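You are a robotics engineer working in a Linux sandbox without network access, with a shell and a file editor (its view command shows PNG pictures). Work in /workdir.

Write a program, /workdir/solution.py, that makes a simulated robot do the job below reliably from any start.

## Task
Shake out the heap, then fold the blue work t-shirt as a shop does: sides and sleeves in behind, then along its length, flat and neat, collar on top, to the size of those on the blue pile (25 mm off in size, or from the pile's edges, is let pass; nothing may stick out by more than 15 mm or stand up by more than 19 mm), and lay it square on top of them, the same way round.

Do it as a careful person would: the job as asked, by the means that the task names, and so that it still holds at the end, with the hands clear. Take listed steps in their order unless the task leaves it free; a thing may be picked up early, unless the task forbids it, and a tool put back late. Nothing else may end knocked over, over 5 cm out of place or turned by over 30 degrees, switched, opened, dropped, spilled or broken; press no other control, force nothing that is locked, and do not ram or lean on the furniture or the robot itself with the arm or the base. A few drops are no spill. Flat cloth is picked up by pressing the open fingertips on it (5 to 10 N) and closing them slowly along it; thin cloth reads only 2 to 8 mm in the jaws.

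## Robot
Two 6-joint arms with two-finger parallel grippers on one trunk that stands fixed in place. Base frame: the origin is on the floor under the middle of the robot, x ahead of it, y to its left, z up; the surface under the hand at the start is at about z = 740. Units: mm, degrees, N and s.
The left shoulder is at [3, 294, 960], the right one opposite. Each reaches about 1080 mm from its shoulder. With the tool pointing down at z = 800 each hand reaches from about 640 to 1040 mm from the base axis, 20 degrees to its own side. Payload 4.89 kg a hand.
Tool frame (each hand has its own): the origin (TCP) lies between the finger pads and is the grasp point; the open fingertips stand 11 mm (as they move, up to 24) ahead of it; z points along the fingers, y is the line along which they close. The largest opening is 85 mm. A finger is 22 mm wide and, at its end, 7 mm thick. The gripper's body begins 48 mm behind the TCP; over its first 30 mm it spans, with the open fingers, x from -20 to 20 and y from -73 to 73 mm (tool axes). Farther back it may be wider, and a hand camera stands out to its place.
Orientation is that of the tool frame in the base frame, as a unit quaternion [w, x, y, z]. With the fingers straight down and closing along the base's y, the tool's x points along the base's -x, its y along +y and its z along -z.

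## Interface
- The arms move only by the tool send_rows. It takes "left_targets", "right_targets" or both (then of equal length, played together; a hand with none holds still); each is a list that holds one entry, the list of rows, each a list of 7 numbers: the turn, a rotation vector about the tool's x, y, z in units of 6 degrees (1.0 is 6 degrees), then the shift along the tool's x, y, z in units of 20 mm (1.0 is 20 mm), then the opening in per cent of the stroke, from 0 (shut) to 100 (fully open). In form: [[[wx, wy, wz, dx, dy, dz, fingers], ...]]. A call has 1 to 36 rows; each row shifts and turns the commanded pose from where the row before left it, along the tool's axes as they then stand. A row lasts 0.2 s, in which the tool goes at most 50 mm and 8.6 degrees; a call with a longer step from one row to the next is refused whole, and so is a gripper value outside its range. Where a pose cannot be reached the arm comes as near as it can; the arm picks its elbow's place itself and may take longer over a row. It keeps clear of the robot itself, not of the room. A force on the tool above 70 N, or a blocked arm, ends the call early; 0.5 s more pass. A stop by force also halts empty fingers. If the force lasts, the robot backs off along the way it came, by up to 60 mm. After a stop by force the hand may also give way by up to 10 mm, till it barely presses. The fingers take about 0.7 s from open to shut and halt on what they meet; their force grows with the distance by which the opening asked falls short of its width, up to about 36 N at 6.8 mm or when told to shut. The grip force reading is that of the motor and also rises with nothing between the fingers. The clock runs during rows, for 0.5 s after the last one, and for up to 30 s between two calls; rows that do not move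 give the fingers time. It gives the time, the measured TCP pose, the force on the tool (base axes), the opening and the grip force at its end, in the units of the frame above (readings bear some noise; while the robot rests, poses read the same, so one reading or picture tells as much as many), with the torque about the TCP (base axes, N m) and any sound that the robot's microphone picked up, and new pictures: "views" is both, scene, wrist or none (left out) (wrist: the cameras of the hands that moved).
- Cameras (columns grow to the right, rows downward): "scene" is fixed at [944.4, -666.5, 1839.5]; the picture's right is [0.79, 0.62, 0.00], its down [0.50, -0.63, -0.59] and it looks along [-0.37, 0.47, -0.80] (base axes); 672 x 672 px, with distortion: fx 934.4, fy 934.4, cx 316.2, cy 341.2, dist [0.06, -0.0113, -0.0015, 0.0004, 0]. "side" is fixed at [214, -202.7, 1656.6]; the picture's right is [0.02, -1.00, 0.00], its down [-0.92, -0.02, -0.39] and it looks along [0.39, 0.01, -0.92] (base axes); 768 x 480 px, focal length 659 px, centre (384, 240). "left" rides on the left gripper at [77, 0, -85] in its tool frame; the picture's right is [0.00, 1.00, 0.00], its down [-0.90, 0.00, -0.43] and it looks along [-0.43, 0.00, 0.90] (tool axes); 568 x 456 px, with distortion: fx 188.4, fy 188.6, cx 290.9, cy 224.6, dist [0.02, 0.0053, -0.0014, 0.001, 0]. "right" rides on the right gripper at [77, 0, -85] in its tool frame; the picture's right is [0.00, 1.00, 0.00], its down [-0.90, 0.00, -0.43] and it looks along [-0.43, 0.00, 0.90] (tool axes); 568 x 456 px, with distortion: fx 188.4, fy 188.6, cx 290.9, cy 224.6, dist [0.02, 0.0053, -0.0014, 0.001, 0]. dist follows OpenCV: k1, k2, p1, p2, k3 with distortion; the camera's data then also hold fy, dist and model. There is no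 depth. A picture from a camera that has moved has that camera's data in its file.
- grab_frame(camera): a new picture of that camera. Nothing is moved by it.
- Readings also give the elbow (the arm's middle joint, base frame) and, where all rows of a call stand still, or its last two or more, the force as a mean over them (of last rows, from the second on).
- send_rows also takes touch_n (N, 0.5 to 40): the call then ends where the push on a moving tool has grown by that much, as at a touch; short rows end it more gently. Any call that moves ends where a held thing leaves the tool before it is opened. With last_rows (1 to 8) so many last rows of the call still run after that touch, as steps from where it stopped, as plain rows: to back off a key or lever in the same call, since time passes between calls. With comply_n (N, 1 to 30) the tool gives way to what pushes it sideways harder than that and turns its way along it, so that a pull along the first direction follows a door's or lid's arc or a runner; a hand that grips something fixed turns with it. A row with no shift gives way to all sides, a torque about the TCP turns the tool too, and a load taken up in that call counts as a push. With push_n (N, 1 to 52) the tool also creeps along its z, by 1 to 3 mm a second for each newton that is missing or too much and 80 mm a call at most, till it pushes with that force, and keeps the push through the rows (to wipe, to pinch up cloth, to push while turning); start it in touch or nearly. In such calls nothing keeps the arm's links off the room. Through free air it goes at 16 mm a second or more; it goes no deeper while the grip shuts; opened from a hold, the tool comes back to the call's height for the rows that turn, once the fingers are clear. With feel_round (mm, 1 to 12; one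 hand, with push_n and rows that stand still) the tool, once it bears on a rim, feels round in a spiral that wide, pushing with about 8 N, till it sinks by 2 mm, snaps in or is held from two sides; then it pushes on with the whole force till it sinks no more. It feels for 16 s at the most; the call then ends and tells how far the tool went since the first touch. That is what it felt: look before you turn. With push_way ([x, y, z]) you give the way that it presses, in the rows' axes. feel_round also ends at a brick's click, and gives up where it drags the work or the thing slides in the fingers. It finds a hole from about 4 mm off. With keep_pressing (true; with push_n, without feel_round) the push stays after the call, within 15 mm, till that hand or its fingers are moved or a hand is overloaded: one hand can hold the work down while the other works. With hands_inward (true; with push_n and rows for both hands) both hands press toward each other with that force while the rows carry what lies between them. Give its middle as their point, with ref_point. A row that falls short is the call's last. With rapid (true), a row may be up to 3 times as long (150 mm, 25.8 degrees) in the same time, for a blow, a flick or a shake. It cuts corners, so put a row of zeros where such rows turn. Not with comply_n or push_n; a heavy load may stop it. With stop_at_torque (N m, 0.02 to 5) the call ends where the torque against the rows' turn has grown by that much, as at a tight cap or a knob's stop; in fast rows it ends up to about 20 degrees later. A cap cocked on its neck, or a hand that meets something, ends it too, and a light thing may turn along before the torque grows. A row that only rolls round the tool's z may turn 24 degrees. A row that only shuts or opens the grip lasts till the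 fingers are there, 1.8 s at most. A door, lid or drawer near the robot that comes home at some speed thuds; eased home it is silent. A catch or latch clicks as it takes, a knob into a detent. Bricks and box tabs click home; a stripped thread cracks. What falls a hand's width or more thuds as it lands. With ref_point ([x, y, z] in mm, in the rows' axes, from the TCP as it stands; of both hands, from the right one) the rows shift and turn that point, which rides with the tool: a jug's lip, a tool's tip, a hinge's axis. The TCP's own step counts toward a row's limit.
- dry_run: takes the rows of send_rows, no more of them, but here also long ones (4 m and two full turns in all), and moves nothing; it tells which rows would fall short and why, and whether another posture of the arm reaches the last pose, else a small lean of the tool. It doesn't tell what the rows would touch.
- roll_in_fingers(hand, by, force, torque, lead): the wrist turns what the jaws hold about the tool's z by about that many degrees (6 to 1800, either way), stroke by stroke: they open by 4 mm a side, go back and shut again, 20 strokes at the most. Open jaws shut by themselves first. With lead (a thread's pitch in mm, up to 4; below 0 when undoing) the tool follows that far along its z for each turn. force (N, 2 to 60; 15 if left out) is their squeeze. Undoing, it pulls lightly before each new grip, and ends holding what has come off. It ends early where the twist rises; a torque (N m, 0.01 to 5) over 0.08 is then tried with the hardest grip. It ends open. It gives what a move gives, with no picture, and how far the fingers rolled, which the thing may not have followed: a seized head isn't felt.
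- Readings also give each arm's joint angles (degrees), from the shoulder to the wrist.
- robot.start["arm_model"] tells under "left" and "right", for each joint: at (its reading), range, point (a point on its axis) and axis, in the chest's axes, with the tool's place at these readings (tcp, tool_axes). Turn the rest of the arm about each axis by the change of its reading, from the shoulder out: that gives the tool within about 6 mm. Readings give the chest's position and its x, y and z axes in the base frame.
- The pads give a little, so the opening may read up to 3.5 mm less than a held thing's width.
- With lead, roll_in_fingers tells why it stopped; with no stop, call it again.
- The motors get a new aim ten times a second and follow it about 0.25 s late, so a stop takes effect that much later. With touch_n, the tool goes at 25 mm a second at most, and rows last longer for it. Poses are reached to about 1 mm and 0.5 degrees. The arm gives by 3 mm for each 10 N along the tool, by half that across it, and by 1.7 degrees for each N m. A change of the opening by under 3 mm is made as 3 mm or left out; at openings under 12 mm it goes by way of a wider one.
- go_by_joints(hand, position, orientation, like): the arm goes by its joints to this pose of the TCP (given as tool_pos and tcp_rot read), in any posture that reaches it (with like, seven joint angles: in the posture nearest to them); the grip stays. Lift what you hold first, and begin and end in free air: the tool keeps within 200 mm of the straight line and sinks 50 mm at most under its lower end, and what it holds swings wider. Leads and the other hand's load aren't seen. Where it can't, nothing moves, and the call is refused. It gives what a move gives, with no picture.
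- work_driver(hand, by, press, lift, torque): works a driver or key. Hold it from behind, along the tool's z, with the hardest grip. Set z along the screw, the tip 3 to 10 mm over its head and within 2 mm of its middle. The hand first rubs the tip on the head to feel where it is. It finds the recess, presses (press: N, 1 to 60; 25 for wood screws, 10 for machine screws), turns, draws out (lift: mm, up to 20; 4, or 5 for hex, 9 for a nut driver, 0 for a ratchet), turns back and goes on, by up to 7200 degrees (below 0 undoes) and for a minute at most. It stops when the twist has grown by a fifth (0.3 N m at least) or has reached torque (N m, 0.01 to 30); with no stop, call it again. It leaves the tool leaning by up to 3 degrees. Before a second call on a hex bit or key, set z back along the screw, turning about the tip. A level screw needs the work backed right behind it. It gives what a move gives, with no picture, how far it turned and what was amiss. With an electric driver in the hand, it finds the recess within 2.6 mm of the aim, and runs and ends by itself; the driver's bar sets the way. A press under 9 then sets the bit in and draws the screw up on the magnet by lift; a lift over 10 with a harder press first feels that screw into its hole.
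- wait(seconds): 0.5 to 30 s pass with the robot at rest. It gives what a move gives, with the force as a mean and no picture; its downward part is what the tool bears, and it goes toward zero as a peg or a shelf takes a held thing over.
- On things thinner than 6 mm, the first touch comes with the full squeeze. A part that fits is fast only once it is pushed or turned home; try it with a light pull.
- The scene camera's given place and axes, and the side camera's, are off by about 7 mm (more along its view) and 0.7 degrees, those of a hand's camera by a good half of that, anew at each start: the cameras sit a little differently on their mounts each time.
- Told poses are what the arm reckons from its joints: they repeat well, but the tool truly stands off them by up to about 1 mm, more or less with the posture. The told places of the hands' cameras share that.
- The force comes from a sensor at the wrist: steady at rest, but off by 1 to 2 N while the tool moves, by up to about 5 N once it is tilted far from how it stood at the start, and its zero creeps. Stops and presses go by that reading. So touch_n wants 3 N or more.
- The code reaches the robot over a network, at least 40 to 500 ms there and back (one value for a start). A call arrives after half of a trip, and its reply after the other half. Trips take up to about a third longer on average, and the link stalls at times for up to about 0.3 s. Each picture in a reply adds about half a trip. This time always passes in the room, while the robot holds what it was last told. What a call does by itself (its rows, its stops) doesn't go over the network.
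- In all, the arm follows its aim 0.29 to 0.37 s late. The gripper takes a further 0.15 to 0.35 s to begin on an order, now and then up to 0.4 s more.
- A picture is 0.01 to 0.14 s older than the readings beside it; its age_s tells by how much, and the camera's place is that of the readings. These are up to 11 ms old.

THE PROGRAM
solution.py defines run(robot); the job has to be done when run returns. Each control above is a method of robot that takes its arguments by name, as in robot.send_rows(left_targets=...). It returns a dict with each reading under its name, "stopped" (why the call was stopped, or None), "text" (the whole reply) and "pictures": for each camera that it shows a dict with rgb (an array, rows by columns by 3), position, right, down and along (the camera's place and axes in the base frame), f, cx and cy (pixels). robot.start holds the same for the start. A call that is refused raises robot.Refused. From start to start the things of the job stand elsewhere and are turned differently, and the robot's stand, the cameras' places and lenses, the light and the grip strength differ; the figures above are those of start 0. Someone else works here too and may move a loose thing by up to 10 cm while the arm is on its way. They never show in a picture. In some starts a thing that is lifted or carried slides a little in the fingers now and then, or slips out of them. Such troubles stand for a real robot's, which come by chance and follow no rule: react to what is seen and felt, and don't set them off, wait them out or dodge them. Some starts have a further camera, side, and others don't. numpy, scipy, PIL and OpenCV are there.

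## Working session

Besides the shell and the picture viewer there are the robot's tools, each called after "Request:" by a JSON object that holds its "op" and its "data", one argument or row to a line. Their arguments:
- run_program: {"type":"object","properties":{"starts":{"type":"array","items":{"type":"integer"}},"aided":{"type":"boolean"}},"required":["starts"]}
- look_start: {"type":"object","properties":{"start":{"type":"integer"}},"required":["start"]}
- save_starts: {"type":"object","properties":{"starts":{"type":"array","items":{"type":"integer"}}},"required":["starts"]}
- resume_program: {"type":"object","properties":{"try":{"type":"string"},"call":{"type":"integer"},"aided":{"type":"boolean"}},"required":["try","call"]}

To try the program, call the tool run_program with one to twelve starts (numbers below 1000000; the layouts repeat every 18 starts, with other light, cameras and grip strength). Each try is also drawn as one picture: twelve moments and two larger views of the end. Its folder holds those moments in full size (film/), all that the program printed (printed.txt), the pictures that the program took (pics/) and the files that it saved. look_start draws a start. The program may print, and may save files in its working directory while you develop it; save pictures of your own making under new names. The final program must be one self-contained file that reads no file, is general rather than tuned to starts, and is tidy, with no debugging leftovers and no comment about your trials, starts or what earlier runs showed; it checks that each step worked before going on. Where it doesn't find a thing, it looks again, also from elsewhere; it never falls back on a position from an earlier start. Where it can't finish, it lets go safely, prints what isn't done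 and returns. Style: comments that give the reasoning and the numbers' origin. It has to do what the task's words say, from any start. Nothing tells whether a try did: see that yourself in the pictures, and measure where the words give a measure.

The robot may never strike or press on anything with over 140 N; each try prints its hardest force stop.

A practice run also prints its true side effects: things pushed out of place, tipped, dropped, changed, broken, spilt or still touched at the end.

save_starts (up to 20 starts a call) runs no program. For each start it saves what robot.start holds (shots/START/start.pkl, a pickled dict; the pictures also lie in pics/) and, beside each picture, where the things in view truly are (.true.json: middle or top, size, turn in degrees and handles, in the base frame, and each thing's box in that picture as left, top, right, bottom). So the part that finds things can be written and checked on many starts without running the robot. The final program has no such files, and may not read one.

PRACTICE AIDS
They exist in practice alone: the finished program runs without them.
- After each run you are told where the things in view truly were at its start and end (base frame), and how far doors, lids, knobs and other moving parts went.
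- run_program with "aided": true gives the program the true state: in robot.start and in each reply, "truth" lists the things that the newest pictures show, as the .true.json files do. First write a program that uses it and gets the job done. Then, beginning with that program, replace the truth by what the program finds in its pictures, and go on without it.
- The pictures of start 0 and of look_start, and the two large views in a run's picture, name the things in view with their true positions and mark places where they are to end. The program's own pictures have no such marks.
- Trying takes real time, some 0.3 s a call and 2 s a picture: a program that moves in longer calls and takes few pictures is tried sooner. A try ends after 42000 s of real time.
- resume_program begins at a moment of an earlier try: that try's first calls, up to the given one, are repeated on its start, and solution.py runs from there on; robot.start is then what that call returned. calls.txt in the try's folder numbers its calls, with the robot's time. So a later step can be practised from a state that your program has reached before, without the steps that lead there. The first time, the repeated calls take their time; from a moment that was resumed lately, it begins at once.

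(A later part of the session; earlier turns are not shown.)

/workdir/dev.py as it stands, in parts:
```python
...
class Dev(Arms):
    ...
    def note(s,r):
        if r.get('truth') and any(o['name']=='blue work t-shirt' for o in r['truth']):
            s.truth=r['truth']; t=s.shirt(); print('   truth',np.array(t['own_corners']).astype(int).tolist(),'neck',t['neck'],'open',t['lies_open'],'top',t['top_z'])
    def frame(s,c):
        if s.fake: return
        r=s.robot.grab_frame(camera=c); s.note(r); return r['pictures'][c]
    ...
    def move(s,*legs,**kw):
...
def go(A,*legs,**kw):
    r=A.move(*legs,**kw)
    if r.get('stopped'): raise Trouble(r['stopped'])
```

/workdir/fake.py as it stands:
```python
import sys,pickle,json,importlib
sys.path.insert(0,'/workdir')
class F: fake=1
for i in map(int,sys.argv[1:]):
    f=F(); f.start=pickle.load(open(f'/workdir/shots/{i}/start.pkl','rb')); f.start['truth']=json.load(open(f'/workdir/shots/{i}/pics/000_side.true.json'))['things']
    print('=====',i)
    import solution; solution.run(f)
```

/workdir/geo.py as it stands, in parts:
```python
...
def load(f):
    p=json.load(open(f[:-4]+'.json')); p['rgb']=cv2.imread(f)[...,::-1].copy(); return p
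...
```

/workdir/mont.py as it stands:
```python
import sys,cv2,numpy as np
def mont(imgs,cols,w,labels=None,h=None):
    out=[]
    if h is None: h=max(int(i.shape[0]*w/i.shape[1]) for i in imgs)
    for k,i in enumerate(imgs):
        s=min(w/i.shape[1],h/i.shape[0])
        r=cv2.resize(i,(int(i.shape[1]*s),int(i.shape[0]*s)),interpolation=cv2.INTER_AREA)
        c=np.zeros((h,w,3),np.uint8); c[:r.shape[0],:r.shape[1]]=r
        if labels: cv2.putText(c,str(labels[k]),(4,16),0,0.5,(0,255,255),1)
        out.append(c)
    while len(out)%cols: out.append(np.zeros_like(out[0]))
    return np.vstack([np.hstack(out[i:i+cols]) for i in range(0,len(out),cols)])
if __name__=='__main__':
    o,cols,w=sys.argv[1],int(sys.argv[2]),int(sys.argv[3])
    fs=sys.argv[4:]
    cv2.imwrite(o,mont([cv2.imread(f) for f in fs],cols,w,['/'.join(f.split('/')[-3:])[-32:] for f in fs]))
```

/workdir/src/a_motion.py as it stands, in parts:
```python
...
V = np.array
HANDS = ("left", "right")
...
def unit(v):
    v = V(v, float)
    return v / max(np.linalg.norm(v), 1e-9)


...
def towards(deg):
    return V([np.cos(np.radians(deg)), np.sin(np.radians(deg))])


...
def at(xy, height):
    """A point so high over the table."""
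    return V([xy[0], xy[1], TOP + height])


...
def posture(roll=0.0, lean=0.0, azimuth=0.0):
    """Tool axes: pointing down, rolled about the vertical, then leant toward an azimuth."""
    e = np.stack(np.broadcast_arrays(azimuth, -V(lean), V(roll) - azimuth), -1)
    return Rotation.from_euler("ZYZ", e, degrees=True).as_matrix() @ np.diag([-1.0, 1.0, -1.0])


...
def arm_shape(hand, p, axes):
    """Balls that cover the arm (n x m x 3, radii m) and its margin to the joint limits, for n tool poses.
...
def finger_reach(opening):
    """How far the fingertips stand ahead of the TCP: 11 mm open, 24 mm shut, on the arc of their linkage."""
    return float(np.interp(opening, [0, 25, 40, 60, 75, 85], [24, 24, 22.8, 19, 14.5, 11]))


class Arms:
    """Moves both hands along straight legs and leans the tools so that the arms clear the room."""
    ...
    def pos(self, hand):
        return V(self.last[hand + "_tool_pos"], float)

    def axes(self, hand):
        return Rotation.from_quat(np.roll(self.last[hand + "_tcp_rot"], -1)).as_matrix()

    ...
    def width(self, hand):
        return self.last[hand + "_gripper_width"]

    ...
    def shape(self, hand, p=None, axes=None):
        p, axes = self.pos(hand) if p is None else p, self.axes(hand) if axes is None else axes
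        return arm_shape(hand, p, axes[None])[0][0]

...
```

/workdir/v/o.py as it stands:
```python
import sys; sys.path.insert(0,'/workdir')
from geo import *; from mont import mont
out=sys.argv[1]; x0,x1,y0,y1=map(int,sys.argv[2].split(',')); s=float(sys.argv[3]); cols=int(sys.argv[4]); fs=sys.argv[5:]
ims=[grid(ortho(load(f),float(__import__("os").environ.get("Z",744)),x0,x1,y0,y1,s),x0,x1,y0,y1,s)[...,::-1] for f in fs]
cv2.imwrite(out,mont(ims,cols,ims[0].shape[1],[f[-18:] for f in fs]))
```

View /workdir/v/a.png

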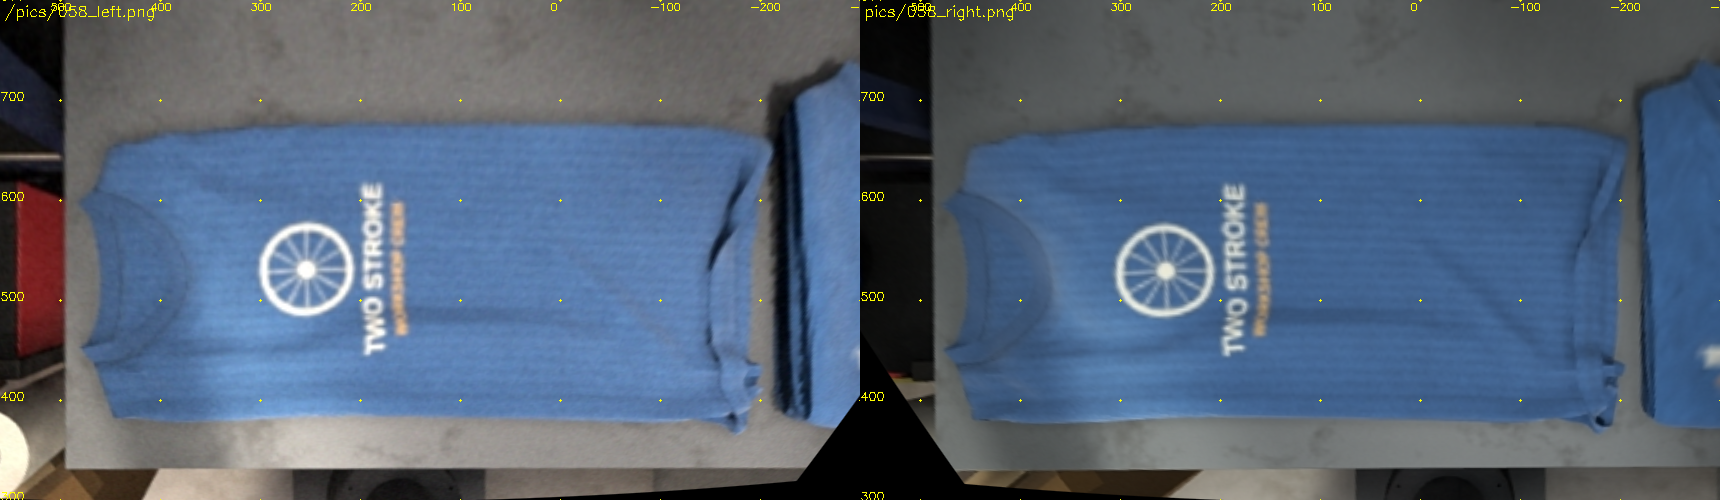

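View /workdir/v/b.png

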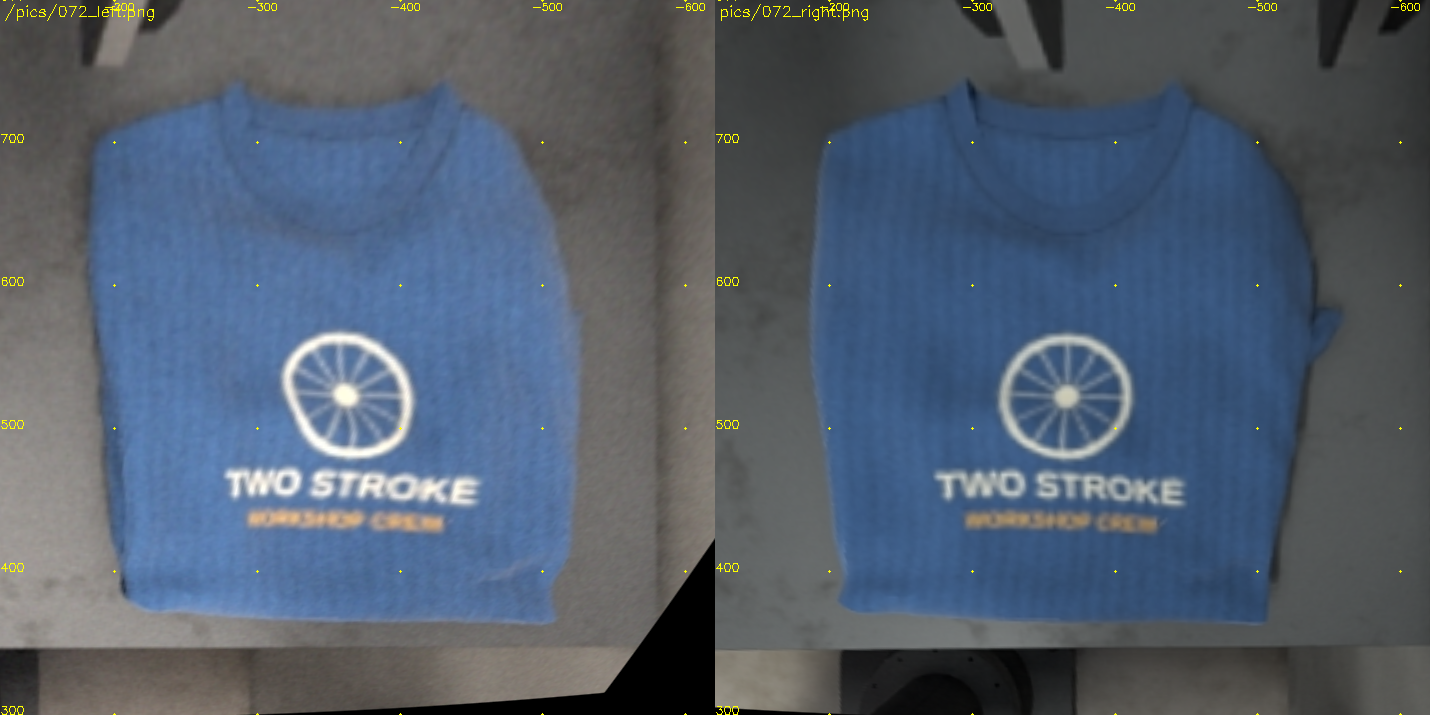

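View /workdir/v/c.png

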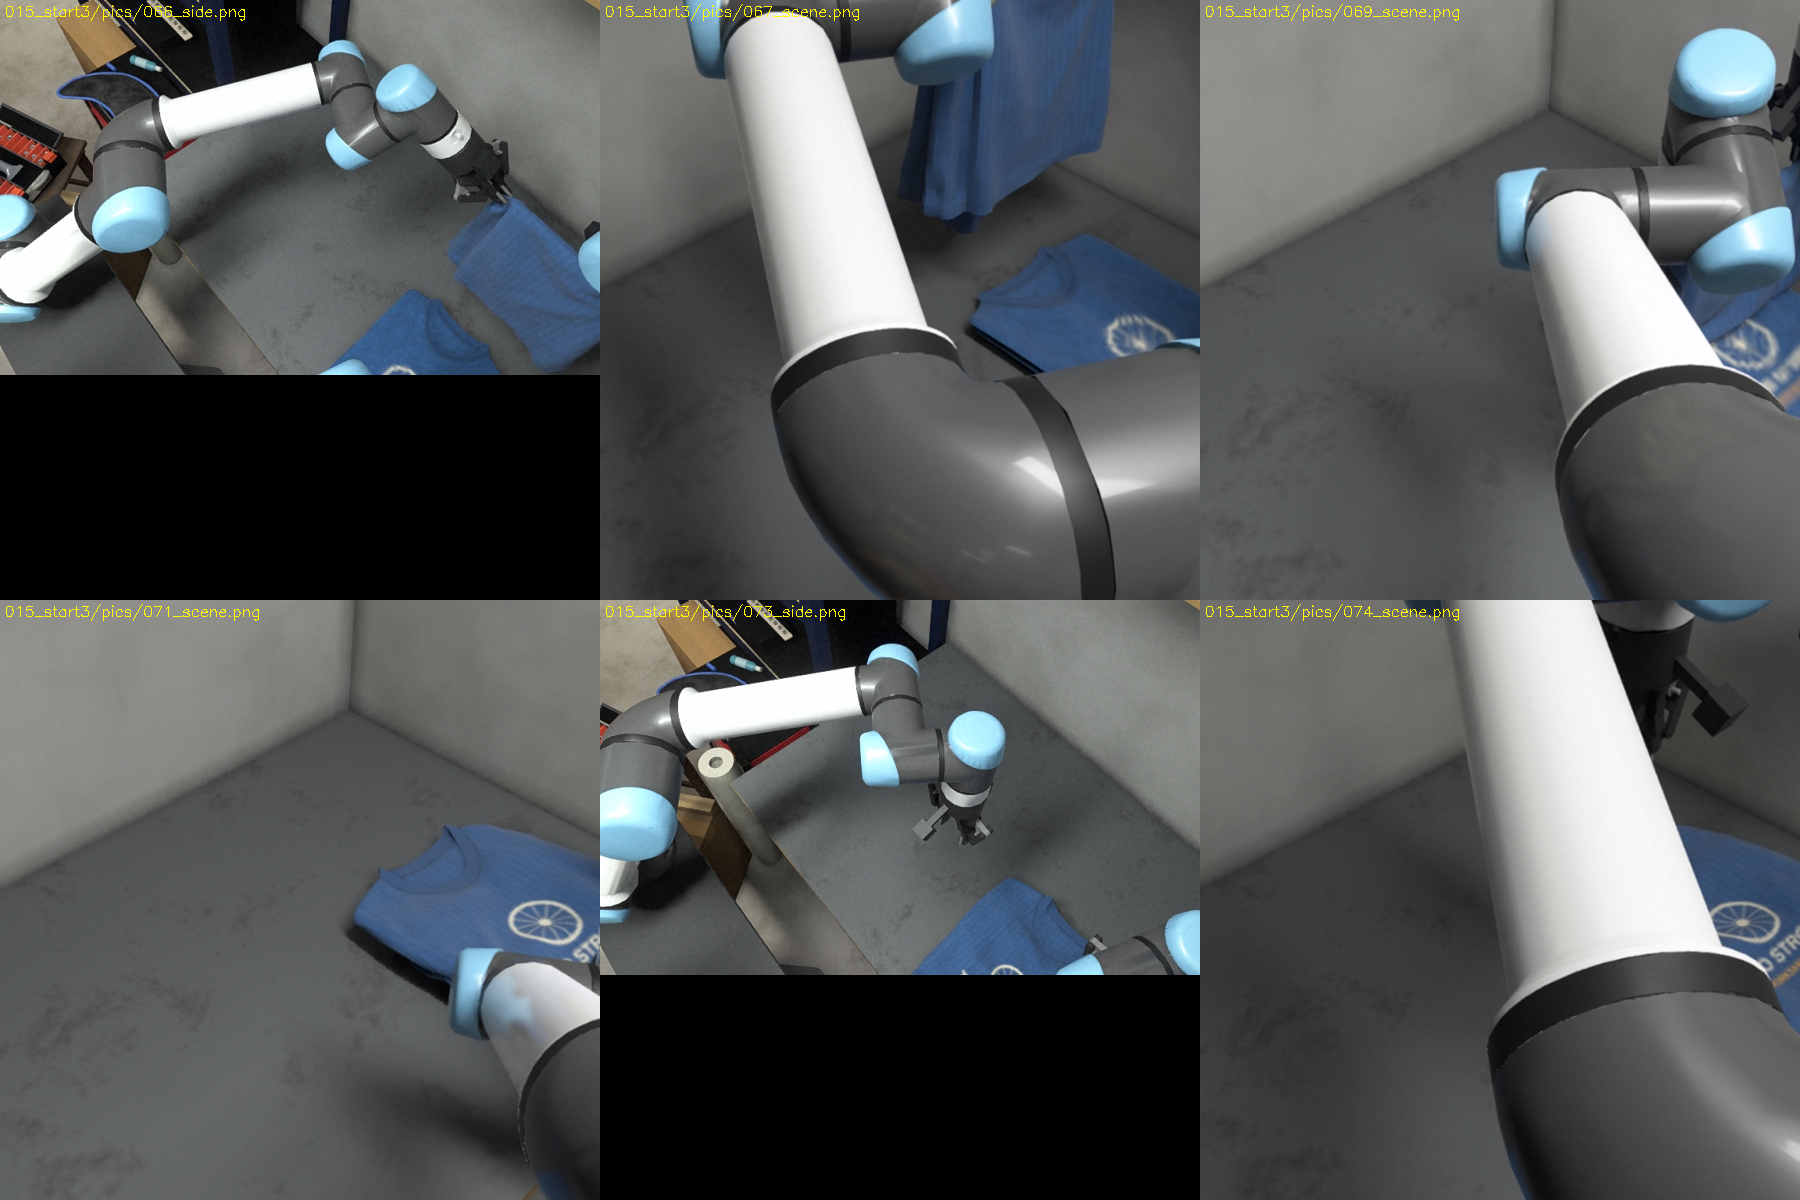

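```bash
cd /workdir && cat > solution.py <<'EOF'
import sys; sys.path.insert(0,'/workdir')
from dev import *
def run(robot):
    A=Dev(robot); print('start',time.strftime('%T')); fake=A.fake
    A.corner=X0,YL=(322,500)
    a=V([1.,0]); u=V([0,1.])
    def pair(m,z,w,ang=90,roll=None,**k):
        d=towards(ang)*w; r={} if roll is None else dict(roll=roll)
        return dict(left=dict(p=at(m+d,z),**r),right=dict(p=at(m-d,z),**r),**k)
    def both(**k): return dict(left=k,right=k)
    def lookpose(x,yl,yr,z): return dict(left=dict(p=at((x,yl),z),axes=posture()),right=dict(p=at((x,yr),z),axes=posture()))
    if fake: A.move(lookpose(600,300,-50,450))
    near,far,top=385,674,469
    y=top-378; IN=68; LEAN=15
    w=(far-near)/2-IN; m=V([(far+near)/2,y])
    def P(m,z,ang,op=0,lean=LEAN,w=w,**k):
        # z: height of the fingertips; tools lean outward in the plane of the hanging cloth
        d=towards(180-ang); out={}
        for h,s in (('left',1),('right',-1)):
            R=posture(-ang,lean,180-ang+(180 if s>0 else 0))
            out[h]=dict(p=at(m+s*d*w,z)-R[:,2]*finger_reach(op),axes=R,open=op)
        return dict(out,**k)
    go(A,P(m,90,0,50),P(m,22,0,50),P(m,9,0,50))
    if not fake:
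        op=50; rows=[[0,0,0,dx/20,0,0,o/0.85] for o,dx in ((op,0),(op*.75,1),(op*.5,-1),(op*.25,1),(0,-1),(0,0))]
        A.last=r=robot.send_rows(push_n=7,left_targets=[rows],right_targets=[rows]); A.opening=dict(left=0.,right=0.)
        print([(h,A.pos(h),r[h+'_force'],r[h+'_gripper_width'],r[h+'_grasp_force']) for h in HANDS]); A.note(r)
    H=39
    go(A,P(m,40,0,step=20),P(m,230,0,step=40),P(m-u*60,440,25,step=40),P(V([690,-220]),460,70,step=40,lean=25),P(V([750,-354]),H+405,90,step=25,lean=25),dict(left={},rows=3),look=True); A.frame('side'); A.frame('scene')
    go(A,P(V([695,-354]),H+340,90,step=20,lean=25),P(V([560,-354]),H+190,90,step=30,lean=25),P(V([420,-354]),H+45,90,step=30),P(V([378,-354]),H+14,90,step=15)); A.frame('scene')
    go(A,dict(both(open=45),rows=4),P(V([360,-354]),H+50,90,45,step=15),P(V([350,-354]),H+120,90,45),lookpose(480,-50,-400,400),look=True); A.frame('side'); A.frame('scene')
    print('end',time.strftime('%T'))
EOF
python3 fake.py 3
```

```text
===== 3
start 23:06:49
-- rows 6 {'room': 111, 'limits': 194, 'arms': 206} cpu 0.02 maxlean {'left': 0, 'right': 0}
-- rows 12 {'room': 75, 'limits': 99, 'arms': 52} cpu 0.03 maxlean {'left': 15, 'right': 15}
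-- rows 32 {'room': -50, 'limits': -193, 'arms': 50} cpu 0.05 maxlean {'left': 25, 'right': 25}
-- rows 25 {'room': -50, 'limits': -166, 'arms': 57} cpu 0.03 maxlean {'left': 25, 'right': 25}
-- rows 21 {'room': 40, 'limits': 45, 'arms': 69} cpu 0.02 maxlean {'left': 15, 'right': 15}
end 23:06:49
```

```bash
cd /workdir && python3 - <<'EOF'
s=open('solution.py').read()
s=s.replace("""            R=posture(-ang,lean,180-ang+(180 if s>0 else 0))
            out[h]=dict(p=at(m+s*d*w,z)-R[:,2]*finger_reach(op),axes=R,open=op)""","""            if lean is None:
                out[h]=dict(p=at(m+s*d*(w+(10 if s>0 else 0)),z+(18 if s>0 else 24)),roll=-ang,open=op); continue
            R=posture(-ang,lean,180-ang+(180 if s>0 else 0))
            out[h]=dict(p=at(m+s*d*w,z)-R[:,2]*finger_reach(op),axes=R,open=op)""").replace('lean=25','lean=None')
open('solution.py','w').write(s)
EOF
python3 fake.py 3
```

```text
===== 3
start 23:07:02
-- rows 6 {'room': 111, 'limits': 194, 'arms': 206} cpu 0.02 maxlean {'left': 0, 'right': 0}
-- rows 12 {'room': 75, 'limits': 99, 'arms': 52} cpu 0.02 maxlean {'left': 15, 'right': 15}
-- rows 32 {'room': 69, 'limits': 44, 'arms': 54} cpu 0.05 maxlean {'left': 48, 'right': 15}
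-- rows 25 {'room': 27, 'limits': 45, 'arms': 44} cpu 0.04 maxlean {'left': 46, 'right': 15}
-- rows 21 {'room': 40, 'limits': 45, 'arms': 69} cpu 0.02 maxlean {'left': 15, 'right': 15}
end 23:07:02
```

Request:
{"op": "resume_program", "data": {
  "try": "015_start3",
  "call": 40,
  "aided": true
}}

```text
start 3: the program ran to its end; ended at 155 s after 10 calls; force stops 0; side effects: none; picture: runs/016_start3/film.png
truly, at the start (base frame, mm): blue work t-shirt middle [557.0, 41.0, 780.0], its own corners (two of the hem, then the upper outer ends) [[440.0, 61.0, 742.0], [570.0, 59.0, 742.0], [445.0, -54.0, 741.0], [490.0, 117.0, 741.0]], the middle of its top edge [687.0, 3.0, 745.0], 13% lying open; folded blue work t-shirt middle [555.0, -354.0, 769.0], turned -89.0 degrees; folded blue work t-shirt middle [561.0, -361.0, 749.0], turned -92.0 degrees
truly, at the end (base frame, mm): blue work t-shirt middle [528.0, -361.0, 792.0], its own corners (two of the hem, then the upper outer ends) [[643.0, -246.0, 788.0], [614.0, -474.0, 784.0], [629.0, -410.0, 790.0], [650.0, -310.0, 797.0]], the middle of its top edge [711.0, -390.0, 781.0], 33% lying open; folded blue work t-shirt middle [555.0, -354.0, 769.0], turned -89.0 degrees
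k 133.1  
   left is [447.3  90.  769.8] err [-0.3 -1.   0.6] F [-0.4, 0.7, -1.0] w 49.9 0.1
   right is [611.1  92.2 769.5] err [-0.3  1.2  0.3] F [-0.1, -0.9, 1.8] w 50.4 0.3
   truth [[421, -200, 742], [584, -202, 742], [490, 310, 746], [556, 339, 746]] neck [522.0, 461.0, 742.0] open 0.56 top 766.0
[('left', array([449.3,  89.6, 769.8]), [-0.2, 2.1, 11.4], 7.2, 23.9), ('right', array([611. ,  92.3, 770.5]), [-0.6, -1.3, 12.4], 6.7, 12.3)]
   truth [[420, -181, 742], [586, -183, 742], [490, 293, 745], [558, 318, 745]] neck [523.0, 441.0, 742.0] open 0.52 top 774.0
-- rows 32 {'room': 69, 'limits': 44, 'arms': 54} cpu 0.07 maxlean {'left': 48, 'right': 15}
   real 271.0 clock 142.6  
   left is [ 749.8 -267.1 1196.7] err [-0.2  0.4 -5.3] F [-2.9, 3.0, -4.4] w 6.1 20.2
   right is [ 749.5 -429.5 1205. ] err [-0.5  1.  -3. ] F [0.8, -0.1, 0.2] w 4.5 37.1
   truth [[758, -288, 891], [733, -467, 903], [738, -403, 903], [759, -352, 911]] neck [753.0, -392.0, 828.0] open 0.09 top 1207.0
   truth [[761, -287, 891], [734, -467, 903], [739, -404, 903], [764, -353, 911]] neck [758.0, -393.0, 827.0] open 0.09 top 1207.0
   truth [[764, -285, 891], [735, -466, 903], [740, -403, 903], [769, -353, 911]] neck [764.0, -393.0, 827.0] open 0.08 top 1207.0
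-- rows 25 {'room': 27, 'limits': 45, 'arms': 44} cpu 0.05 maxlean {'left': 46, 'right': 15}
   real 235.9 clock 148.6  
   left is [ 379.7 -269.4  817.5] err [1.7 1.9 1.3] F [2.7, 0.5, 4.2] w 6.1 20.8
   right is [ 378.8 -435.3  818.1] err [0.8 1.4 1.9] F [1.9, -0.5, 4.0] w 4.5 37.0
   truth [[642, -246, 788], [613, -474, 784], [628, -410, 790], [649, -310, 798]] neck [711.0, -390.0, 781.0] open 0.32 top 817.0
   truth [[642, -246, 788], [613, -474, 784], [628, -410, 790], [649, -310, 798]] neck [711.0, -390.0, 781.0] open 0.32 top 817.0
-- rows 21 {'room': 41, 'limits': 45, 'arms': 69} cpu 0.02 maxlean {'left': 15, 'right': 15}
   real 149.1 clock 155.2  
   left is [ 480.8  -49.4 1137.3] err [ 0.8  0.6 -2.7] F [0.1, 0.0, -0.4] w 44.8 0.1
   right is [ 480.1 -400.2 1138.3] err [ 0.1 -0.2 -1.7] F [0.0, -0.4, 0.0] w 44.8 0.0
   truth [[643, -246, 788], [614, -474, 784], [629, -410, 790], [650, -310, 797]] neck [711.0, -390.0, 781.0] open 0.33 top 818.0
   truth [[643, -246, 788], [614, -474, 784], [629, -410, 790], [650, -310, 797]] neck [711.0, -390.0, 781.0] open 0.33 top 818.0
   truth [[643, -246, 788], [614, -474, 784], [629, -410, 790], [650, -310, 797]] neck [711.0, -390.0, 781.0] open 0.33 top 818.0
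end 23:35:20
```

```bash
cd /workdir && ls runs/016_start3/pics | grep png | tr '\n' ' '; f=$(ls runs/016_start3/pics/*_left.png | tail -1); g=$(ls runs/016_start3/pics/*_right.png | tail -1); Z=797 python3 v/o.py v/b.png 300,800,-620,-120 0.8 2 $f $g; python3 mont.py v/c.png 3 520 $(ls runs/016_start3/pics/*.png | tail -11 | head -5) $(ls runs/016_start3/pics/*scene.png | tail -1)
```

```text
061_side.png 064_left.png 064_right.png 066_side.png 067_scene.png 069_scene.png 070_left.png 070_right.png 071_side.png 072_scene.png 
```

View /workdir/v/b.png

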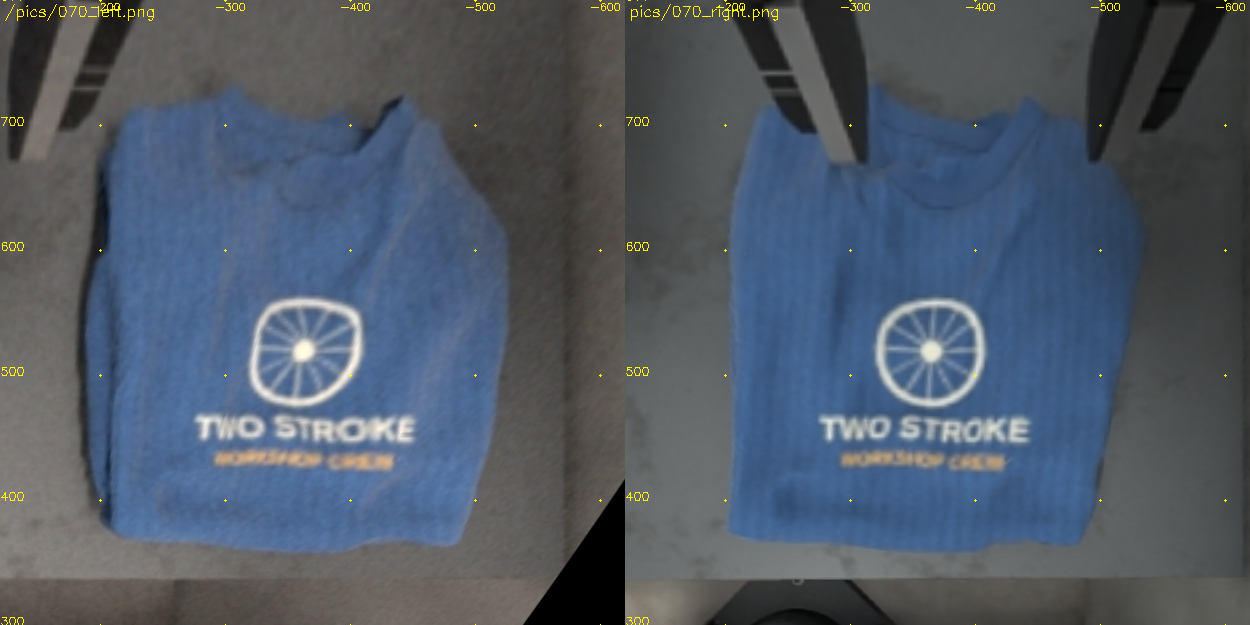

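View /workdir/v/c.png

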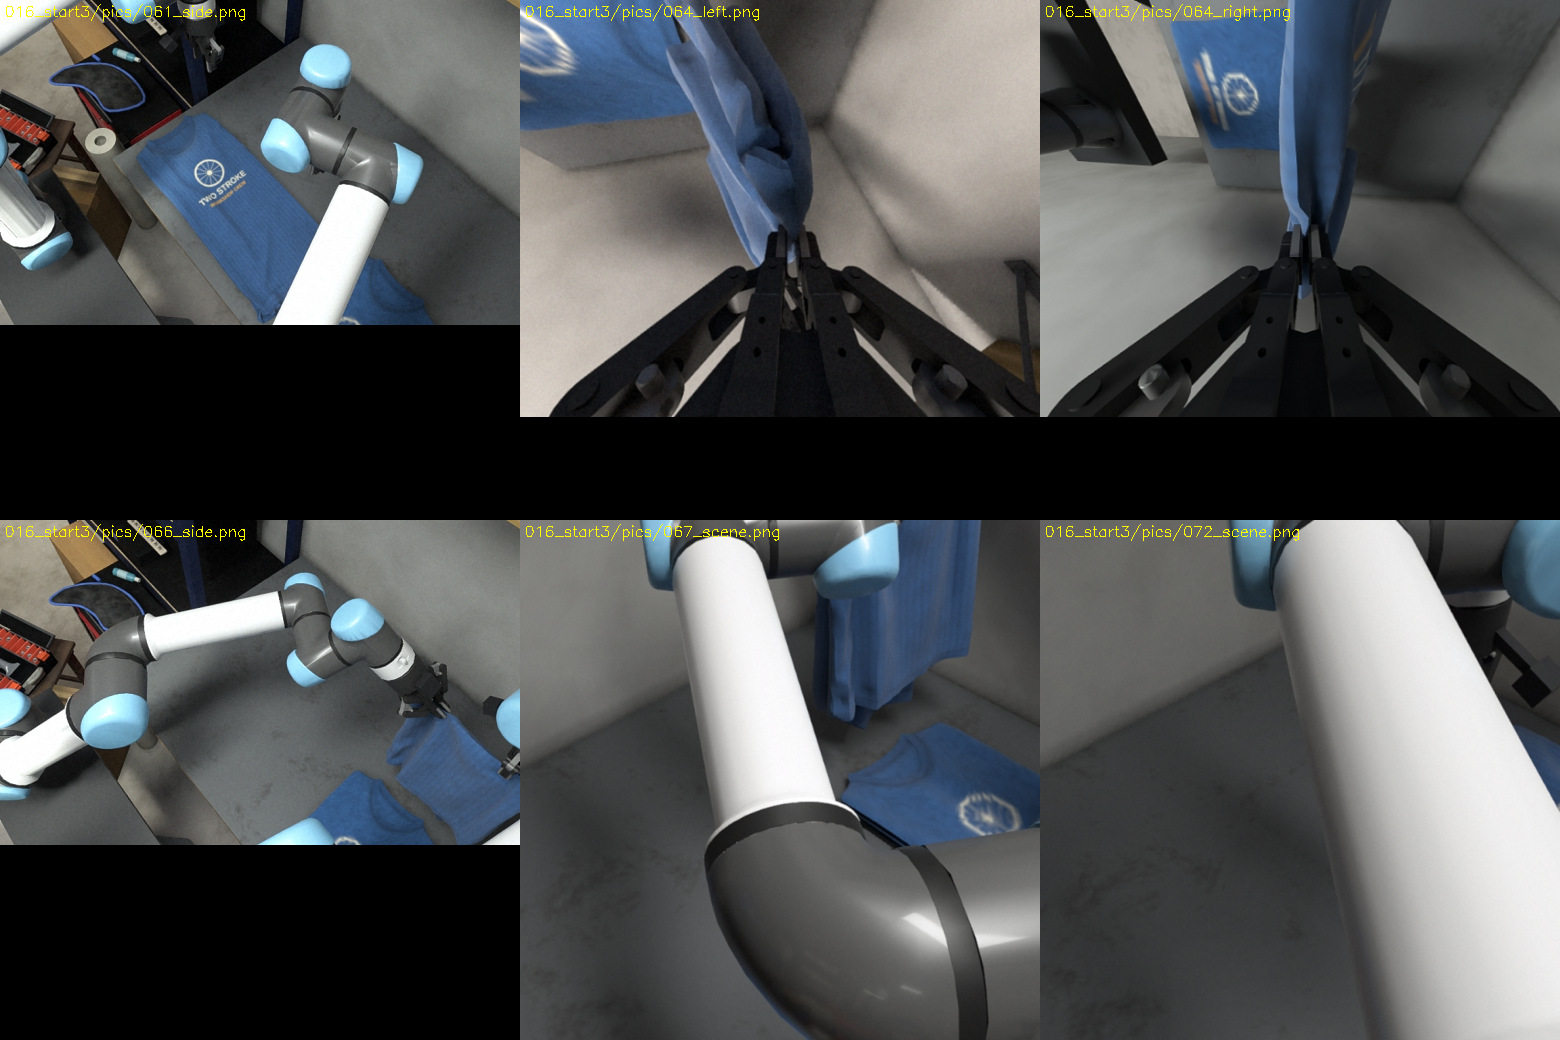

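```bash
cd /workdir && python3 - <<'EOF'
import pickle,json,numpy as np
for i in range(18):
    s=pickle.load(open(f'shots/{i}/start.pkl','rb'))
    import glob
    th={}
    for f in glob.glob(f'shots/{i}/pics/*.true.json'):
        for t in json.load(open(f))['things']: th[(t['name'],round(t['centre'][2]))]=t
    sh=[t for t in th.values() if t['name'].startswith('blue')][0]; p=[t for t in th.values() if t['name'].startswith('fol') and t['centre'][2]>760][0]
    print(i,list(s['pictures']),np.round(s['left_tool_pos']),np.round(s['right_tool_pos']),'heap',sh['centre'][:2],'tip',np.array(sh['own_corners'][2][:2])-sh['centre'][:2],'pile',p['centre'][:2],p['yaw'])
print(s['pictures']['left'].keys())
EOF
python3 v/o.py v/a.png 50,1250,-900,700 4 4 $(for i in 0 1 2 5 9 12; do echo shots/$i/pics/000_left.png shots/$i/pics/000_right.png; done)
```

```text
0 ['scene', 'right', 'left', 'side'] [ 558.   50. 1047.] [ 635. -445. 1064.] heap [522.0, -169.0] tip [-132.  -65.] pile [537.0, -450.0] -95.0
1 ['scene', 'right', 'left', 'side'] [ 651.  320. 1017.] [ 545. -129. 1036.] heap [704.0, 53.0] tip [ -76. -125.] pile [619.0, -309.0] -92.0
2 ['scene', 'right', 'left', 'side'] [ 472.  303. 1105.] [ 615. -236. 1055.] heap [492.0, 78.0] tip [-101. -107.] pile [409.0, -303.0] -94.0
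3 ['scene', 'right', 'left', 'side'] [ 653.  267. 1068.] [ 629. -273. 1099.] heap [557.0, 41.0] tip [-112.  -95.] pile [555.0, -354.0] -89.0
4 ['scene', 'right', 'left', 'side'] [ 561.  219. 1086.] [ 629. -344. 1102.] heap [540.0, -84.0] tip [ -98. -110.] pile [496.0, -375.0] -90.0
5 ['scene', 'right', 'left', 'side'] [ 584.  110. 1018.] [ 502. -419. 1061.] heap [532.0, -194.0] tip [ -88. -118.] pile [530.0, -496.0] -88.0
6 ['scene', 'right', 'left', 'side'] [ 532.  275. 1030.] [ 633. -267. 1015.] heap [679.0, 20.0] tip [-117.  -90.] pile [629.0, -303.0] -95.0
7 ['scene', 'right', 'left', 'side'] [ 549.  115. 1056.] [ 605. -478. 1048.] heap [612.0, -193.0] tip [-106. -102.] pile [541.0, -549.0] -102.0
8 ['scene', 'right', 'left', 'side'] [ 509.  233. 1118.] [ 584. -244. 1068.] heap [689.0, 22.0] tip [-136.  -56.] pile [590.0, -349.0] -77.0
9 ['scene', 'right', 'left', 'side'] [ 612.  230. 1012.] [ 519. -317. 1106.] heap [551.0, -104.0] tip [-120.  -86.] pile [523.0, -349.0] -87.0
10 ['scene', 'right', 'left', 'side'] [ 599.  221. 1081.] [ 494. -265. 1081.] heap [624.0, 47.0] tip [-116.  -91.] pile [578.0, -330.0] -80.0
11 ['scene', 'right', 'left', 'side'] [ 544.  134. 1086.] [ 608. -409. 1023.] heap [454.0, -151.0] tip [ -88. -118.] pile [439.0, -493.0] -89.0
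12 ['scene', 'right', 'left', 'side'] [ 474.   17. 1122.] [ 477. -486. 1092.] heap [471.0, -233.0] tip [ -51. -138.] pile [446.0, -572.0] -87.0
13 ['scene', 'right', 'left', 'side'] [ 530.  184. 1052.] [ 535. -169. 1047.] heap [669.0, 26.0] tip [-114.  -93.] pile [577.0, -324.0] -83.0
14 ['scene', 'right', 'left', 'side'] [ 524.  199. 1028.] [ 616. -257. 1068.] heap [515.0, 39.0] tip [ -89. -117.] pile [468.0, -309.0] -96.0
15 ['scene', 'right', 'left', 'side'] [ 519.  211. 1057.] [ 605. -381. 1023.] heap [564.0, -80.0] tip [-129.  -72.] pile [516.0, -371.0] -98.0
16 ['scene', 'right', 'left', 'side'] [ 557.   64. 1100.] [ 528. -337. 1104.] heap [489.0, -77.0] tip [-120.  -86.] pile [465.0, -510.0] -86.0
17 ['scene', 'right', 'left', 'side'] [ 596.  363. 1082.] [ 619. -249. 1107.] heap [664.0, 1.0] tip [-135.  -60.] pile [627.0, -258.0] -99.0
dict_keys(['position', 'right', 'down', 'along', 'f', 'cx', 'cy', 'fy', 'dist', 'model', 'age_s', 'rgb'])
```

View /workdir/v/a.png

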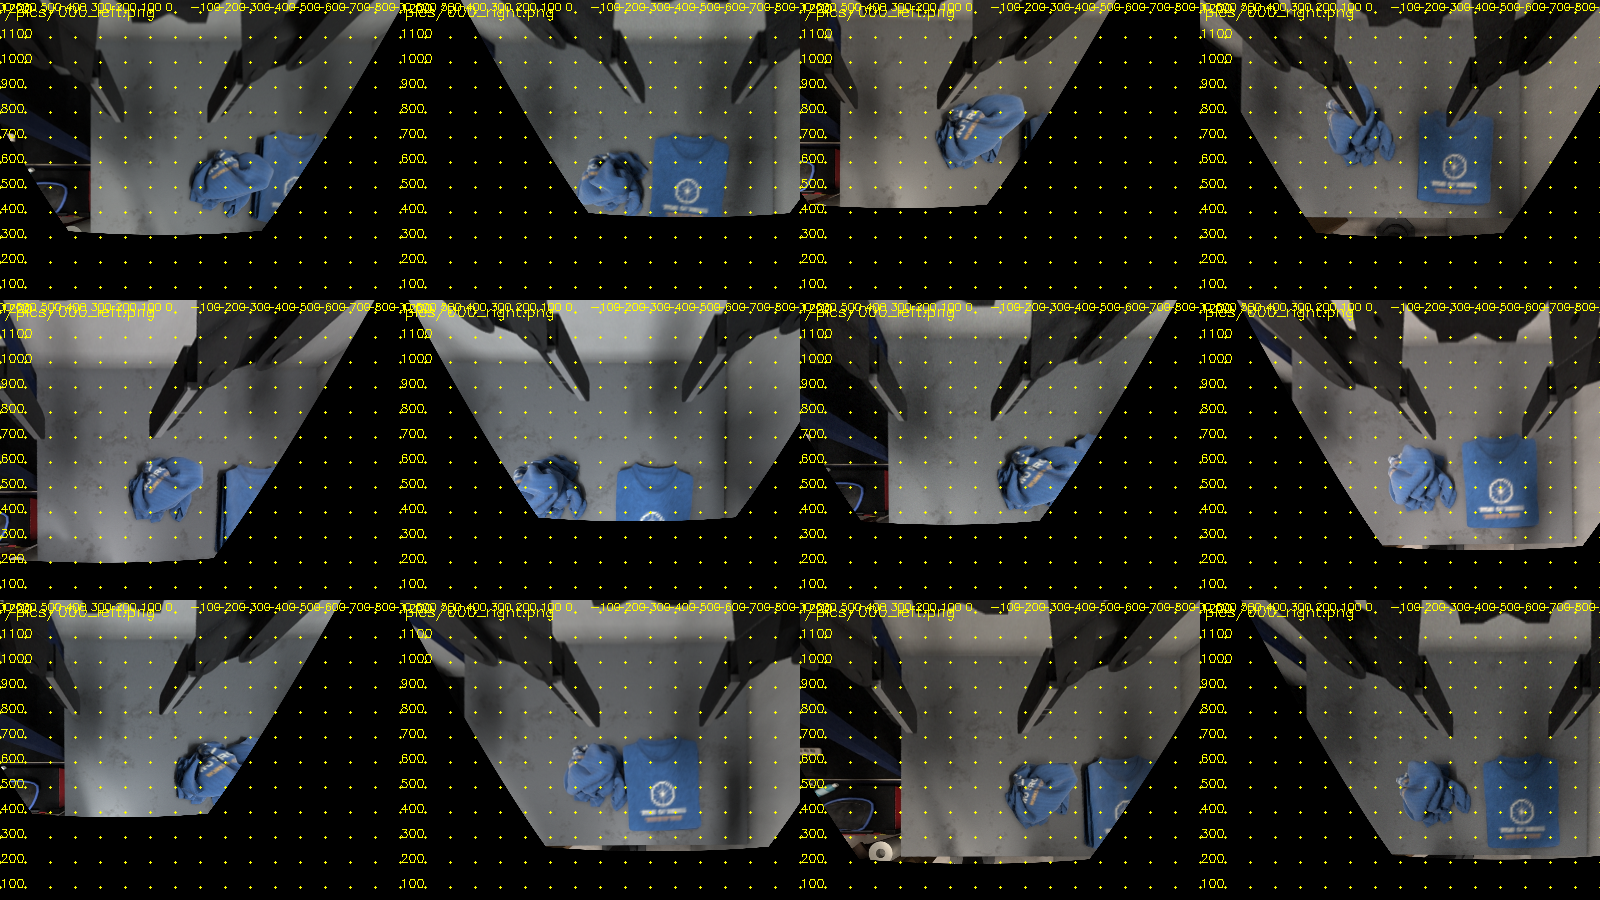

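```bash
cd /workdir && cat > src/b_vision.py <<'EOF'


# ---------------------------------------------------------------- seeing the table from above

CELL = 2.0                       # mm a cell of the map; a hand camera resolves about 4 mm from its lookout
ORIGIN = V([80.0, -920.0])
GRID = ORIGIN + CELL * np.stack(np.mgrid[:620, :800], -1)
PILE_TOP = 39.0                  # two folded shirts, by triangulation


def cell(xy):
    """Column and row of a place, as OpenCV counts them."""
    return (V(xy, float) - ORIGIN)[..., ::-1] / CELL


def sample(layer, xy):
    col, row = np.moveaxis(cell(xy), -1, 0)
    return ndimage.map_coordinates(layer, [row, col], order=1, output=float)


def across(direction):
    """The direction a quarter turn to the left."""
    return V([-direction[1], direction[0]])


def project(camera, points):
    """Pixels and depths of points; those behind the lens or beyond its model land far outside."""
    q = (points - V(camera["position"])) @ V([camera["right"], camera["down"], camera["along"]]).T
    depth = np.maximum(q[..., 2], 1.0)
    x, y = q[..., 0] / depth, q[..., 1] / depth
    r2 = x * x + y * y
    k1, k2, p1, p2, k3 = camera.get("dist", [0.0] * 5)
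    gain = 1 + r2 * (k1 + r2 * (k2 + r2 * k3))
    u = camera["cx"] + camera["f"] * (x * gain + 2 * p1 * x * y + p2 * (r2 + 2 * x * x))
    v = camera["cy"] + camera.get("fy", camera["f"]) * (y * gain + 2 * p2 * x * y + p1 * (r2 + 2 * y * y))
    return np.where((r2 > 7)[..., None], -1e4, np.stack([u, v], -1)), depth


def own_outline(arms, hand):
    """Mask of what the robot hides of a hand's picture: that hand's fingers and the other arm."""
    camera = arms.last["pictures"][hand]
    hidden = np.zeros(camera["rgb"].shape[:2], np.uint8)
    half = arms.width(hand) / 2
    for s in (-1, 1):
        finger = [(x, s * y, z) for x in (-14, 15) for y, z in ((half - 4, 27), (half + 13, 27), (half - 4, -25))]
        finger += [(x, s * y, -32) for x in (-20, 20) for y in (0, half + 36)]
        pixels = project(camera, arms.pos(hand) + V(finger) @ arms.axes(hand).T)[0]
        cv2.fillConvexPoly(hidden, cv2.convexHull(pixels[pixels[:, 0] > -1e3].astype(np.int32)), 1)
    hidden[int(0.72 * len(hidden)):] = 1
    other = OTHER[hand]
    balls, radii, _ = arm_shape(other, arms.pos(other), arms.axes(other)[None])
    eye = V(camera["position"])
    for ball, radius in zip(balls[0], radii + 22):
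        side = unit(np.cross(ball - eye, UP))
        rim = towards(np.arange(0, 360, 30)).T @ V([side, unit(np.cross(ball - eye, side))])
        pixels = project(camera, ball + radius * rim)[0]
        if (pixels[:, 0] > -1e3).any():
            cv2.fillConvexPoly(hidden, cv2.convexHull(pixels[pixels[:, 0] > -1e3].astype(np.int32)), 1)
    return hidden


class View:
    """A hand camera's picture, laid onto a level plane so high over the table."""

    def __init__(self, camera, hidden, height):
        self.camera, self.height = camera, height
        pixels = project(camera, np.dstack([GRID, np.full(GRID.shape[:2], TOP + height)]))[0].astype(np.float32)
        self.rgb = cv2.remap(camera["rgb"].astype(np.float32), pixels, None, cv2.INTER_LINEAR)
        self.seen = cv2.erode(cv2.remap(1 - hidden, pixels, None, cv2.INTER_NEAREST), np.ones((5, 5))) > 0
        # Most of the view is grey table, which gives the camera's colour cast.
        red, _, blue = np.moveaxis(cv2.GaussianBlur(self.rgb, (0, 0), 0.8) + 3, -1, 0)
        tint = (blue - red) / (blue + red)
        self.tint = tint - np.median(tint[self.seen & (abs(tint) < 0.15)])
        # Tint is about 0.4 on the shirts, 0 on the table and the white print, and -0.3 on the orange print.
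        self.blue = np.clip(self.tint / 0.2 - 0.5, 0, 1) * self.seen

    def behind(self, corners, top):
        """The cells that a box on the table covers, from this camera."""
        eye = V(self.camera["position"])
        shadow = [eye[:2] + (corners - eye[:2]) * (eye[2] - TOP - self.height) / (eye[2] - TOP - z) for z in (0, top)]
        return polygon(cv2.convexHull(np.vstack(shadow).astype(np.float32))[:, 0])


def polygon(corners):
    mask = np.zeros(GRID.shape[:2], np.uint8)
    cv2.fillPoly(mask, [np.round(cell(corners) * 16).astype(np.int32)], 1, shift=4)
    return mask > 0


def find_table(views):
    """The near left corner: where the table's rectangle runs along most brightness steps."""
    rows, cols = int(DEPTH / CELL), int(WIDTH / CELL)
    score = 0
    for view in views:
        grey = np.log(view.rgb.mean(2) + 12)
        plain = ndimage.binary_erosion(view.seen & (view.tint < 0.2), iterations=6)
        # Steps are averaged over 80 mm along an edge, which cancels the stains, and capped, so that length counts.
        ahead, aside = [np.minimum(abs(ndimage.uniform_filter1d(
            plain * ndimage.gaussian_filter(grey, 2.5, order=order), 40, axis)), 0.025)
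            for order, axis in (((1, 0), 1), ((0, 1), 0))]
        ahead, aside = np.cumsum(ahead, 1), np.cumsum(aside, 0)
        ahead, aside = ahead[:, cols:] - ahead[:, :-cols], aside[rows:] - aside[:-rows]
        score = score + ahead[rows:] + ahead[:-rows] + aside[:, cols:] + aside[:, :-cols]
    row, col = np.unravel_index(ndimage.gaussian_filter(score, 2).argmax(), score.shape)
    return GRID[row, col + cols]
EOF
cat > vt.py <<'EOF'
import sys,pickle,json,glob
sys.path.insert(0,'/workdir')
for f in ('a_motion','b_vision'): exec(open(f'/workdir/src/{f}.py').read())
from mont import mont
import geo
np.set_printoptions(precision=1,suppress=True,linewidth=170)
class R: pass
def arms_of(state):
    r=R(); r.start=state; return Arms(r)
def show(im):
    im=np.asarray(im)
    if im.ndim==2: im=np.dstack([im*255.]*3)
    return np.ascontiguousarray(np.clip(im,0,255).astype(np.uint8)[::-1,::-1,::-1])
def dot(im,xy,c=(255,255,0),r=3): cv2.circle(im,tuple(int(round(v)) for v in cell(xy)),r,c,-1)
def line(im,pts,c=(255,255,0),closed=True): cv2.polylines(im,[np.round(cell(V(pts))).astype(np.int32)],closed,c,1)
EOF
python3 - <<'EOF'
from vt import *
import time
ims=[]
for i in range(18):
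    A=arms_of(pickle.load(open(f'shots/{i}/start.pkl','rb')))
    t=time.process_time()
    vs=[View(A.last['pictures'][h],own_outline(A,h),0) for h in HANDS]
    c=find_table(vs); print(i,c,[find_table([v]) for v in vs],round(time.process_time()-t,2))
    if i in (0,2,5,12):
        for v in vs:
            im=v.rgb*(0.4+0.6*v.seen[...,None]); im=np.ascontiguousarray(im); line(im,c+V([[0,0],[820,0],[820,-1142],[0,-1142]])); ims.append(show(im))
cv2.imwrite('v/a.png',mont(ims,4,400))
EOF
```

```text
0 [266. 338.] [array([344., 344.]), array([266., 336.])] 0.3
1 [380. 546.] [array([220., 544.]), array([380., 546.])] 0.24
2 [224. 550.] [array([228., 556.]), array([206., 546.])] 0.26
3 [422. 494.] [array([424., 500.]), array([388., 490.])] 0.24
4 [292. 442.] [array([328., 444.]), array([294., 440.])] 0.24
5 [276. 344.] [array([106., 352.]), array([276., 340.])] 0.23
6 [376. 544.] [array([376., 542.]), array([430., 526.])] 0.26
7 [ 94. 346.] [array([338., 352.]), array([388., 324.])] 0.24
8 [316. 544.] [array([316., 546.]), array([364., 524.])] 0.23
9 [274. 444.] [array([108., 446.]), array([274., 444.])] 0.24
10 [330. 494.] [array([370., 500.]), array([330., 490.])] 0.26
11 [316. 392.] [array([316., 400.]), array([180., 386.])] 0.24
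12 [230. 296.] [array([226., 300.]), array([236., 278.])] 0.26
13 [322. 504.] [array([326., 502.]), array([320., 504.])] 0.24
14 [232. 492.] [array([316., 498.]), array([232., 488.])] 0.25
15 [292. 436.] [array([292., 438.]), array([406., 432.])] 0.26
16 [286. 390.] [array([326., 390.]), array([286., 390.])] 0.24
17 [378. 548.] [array([374., 554.]), array([384., 544.])] 0.27
```

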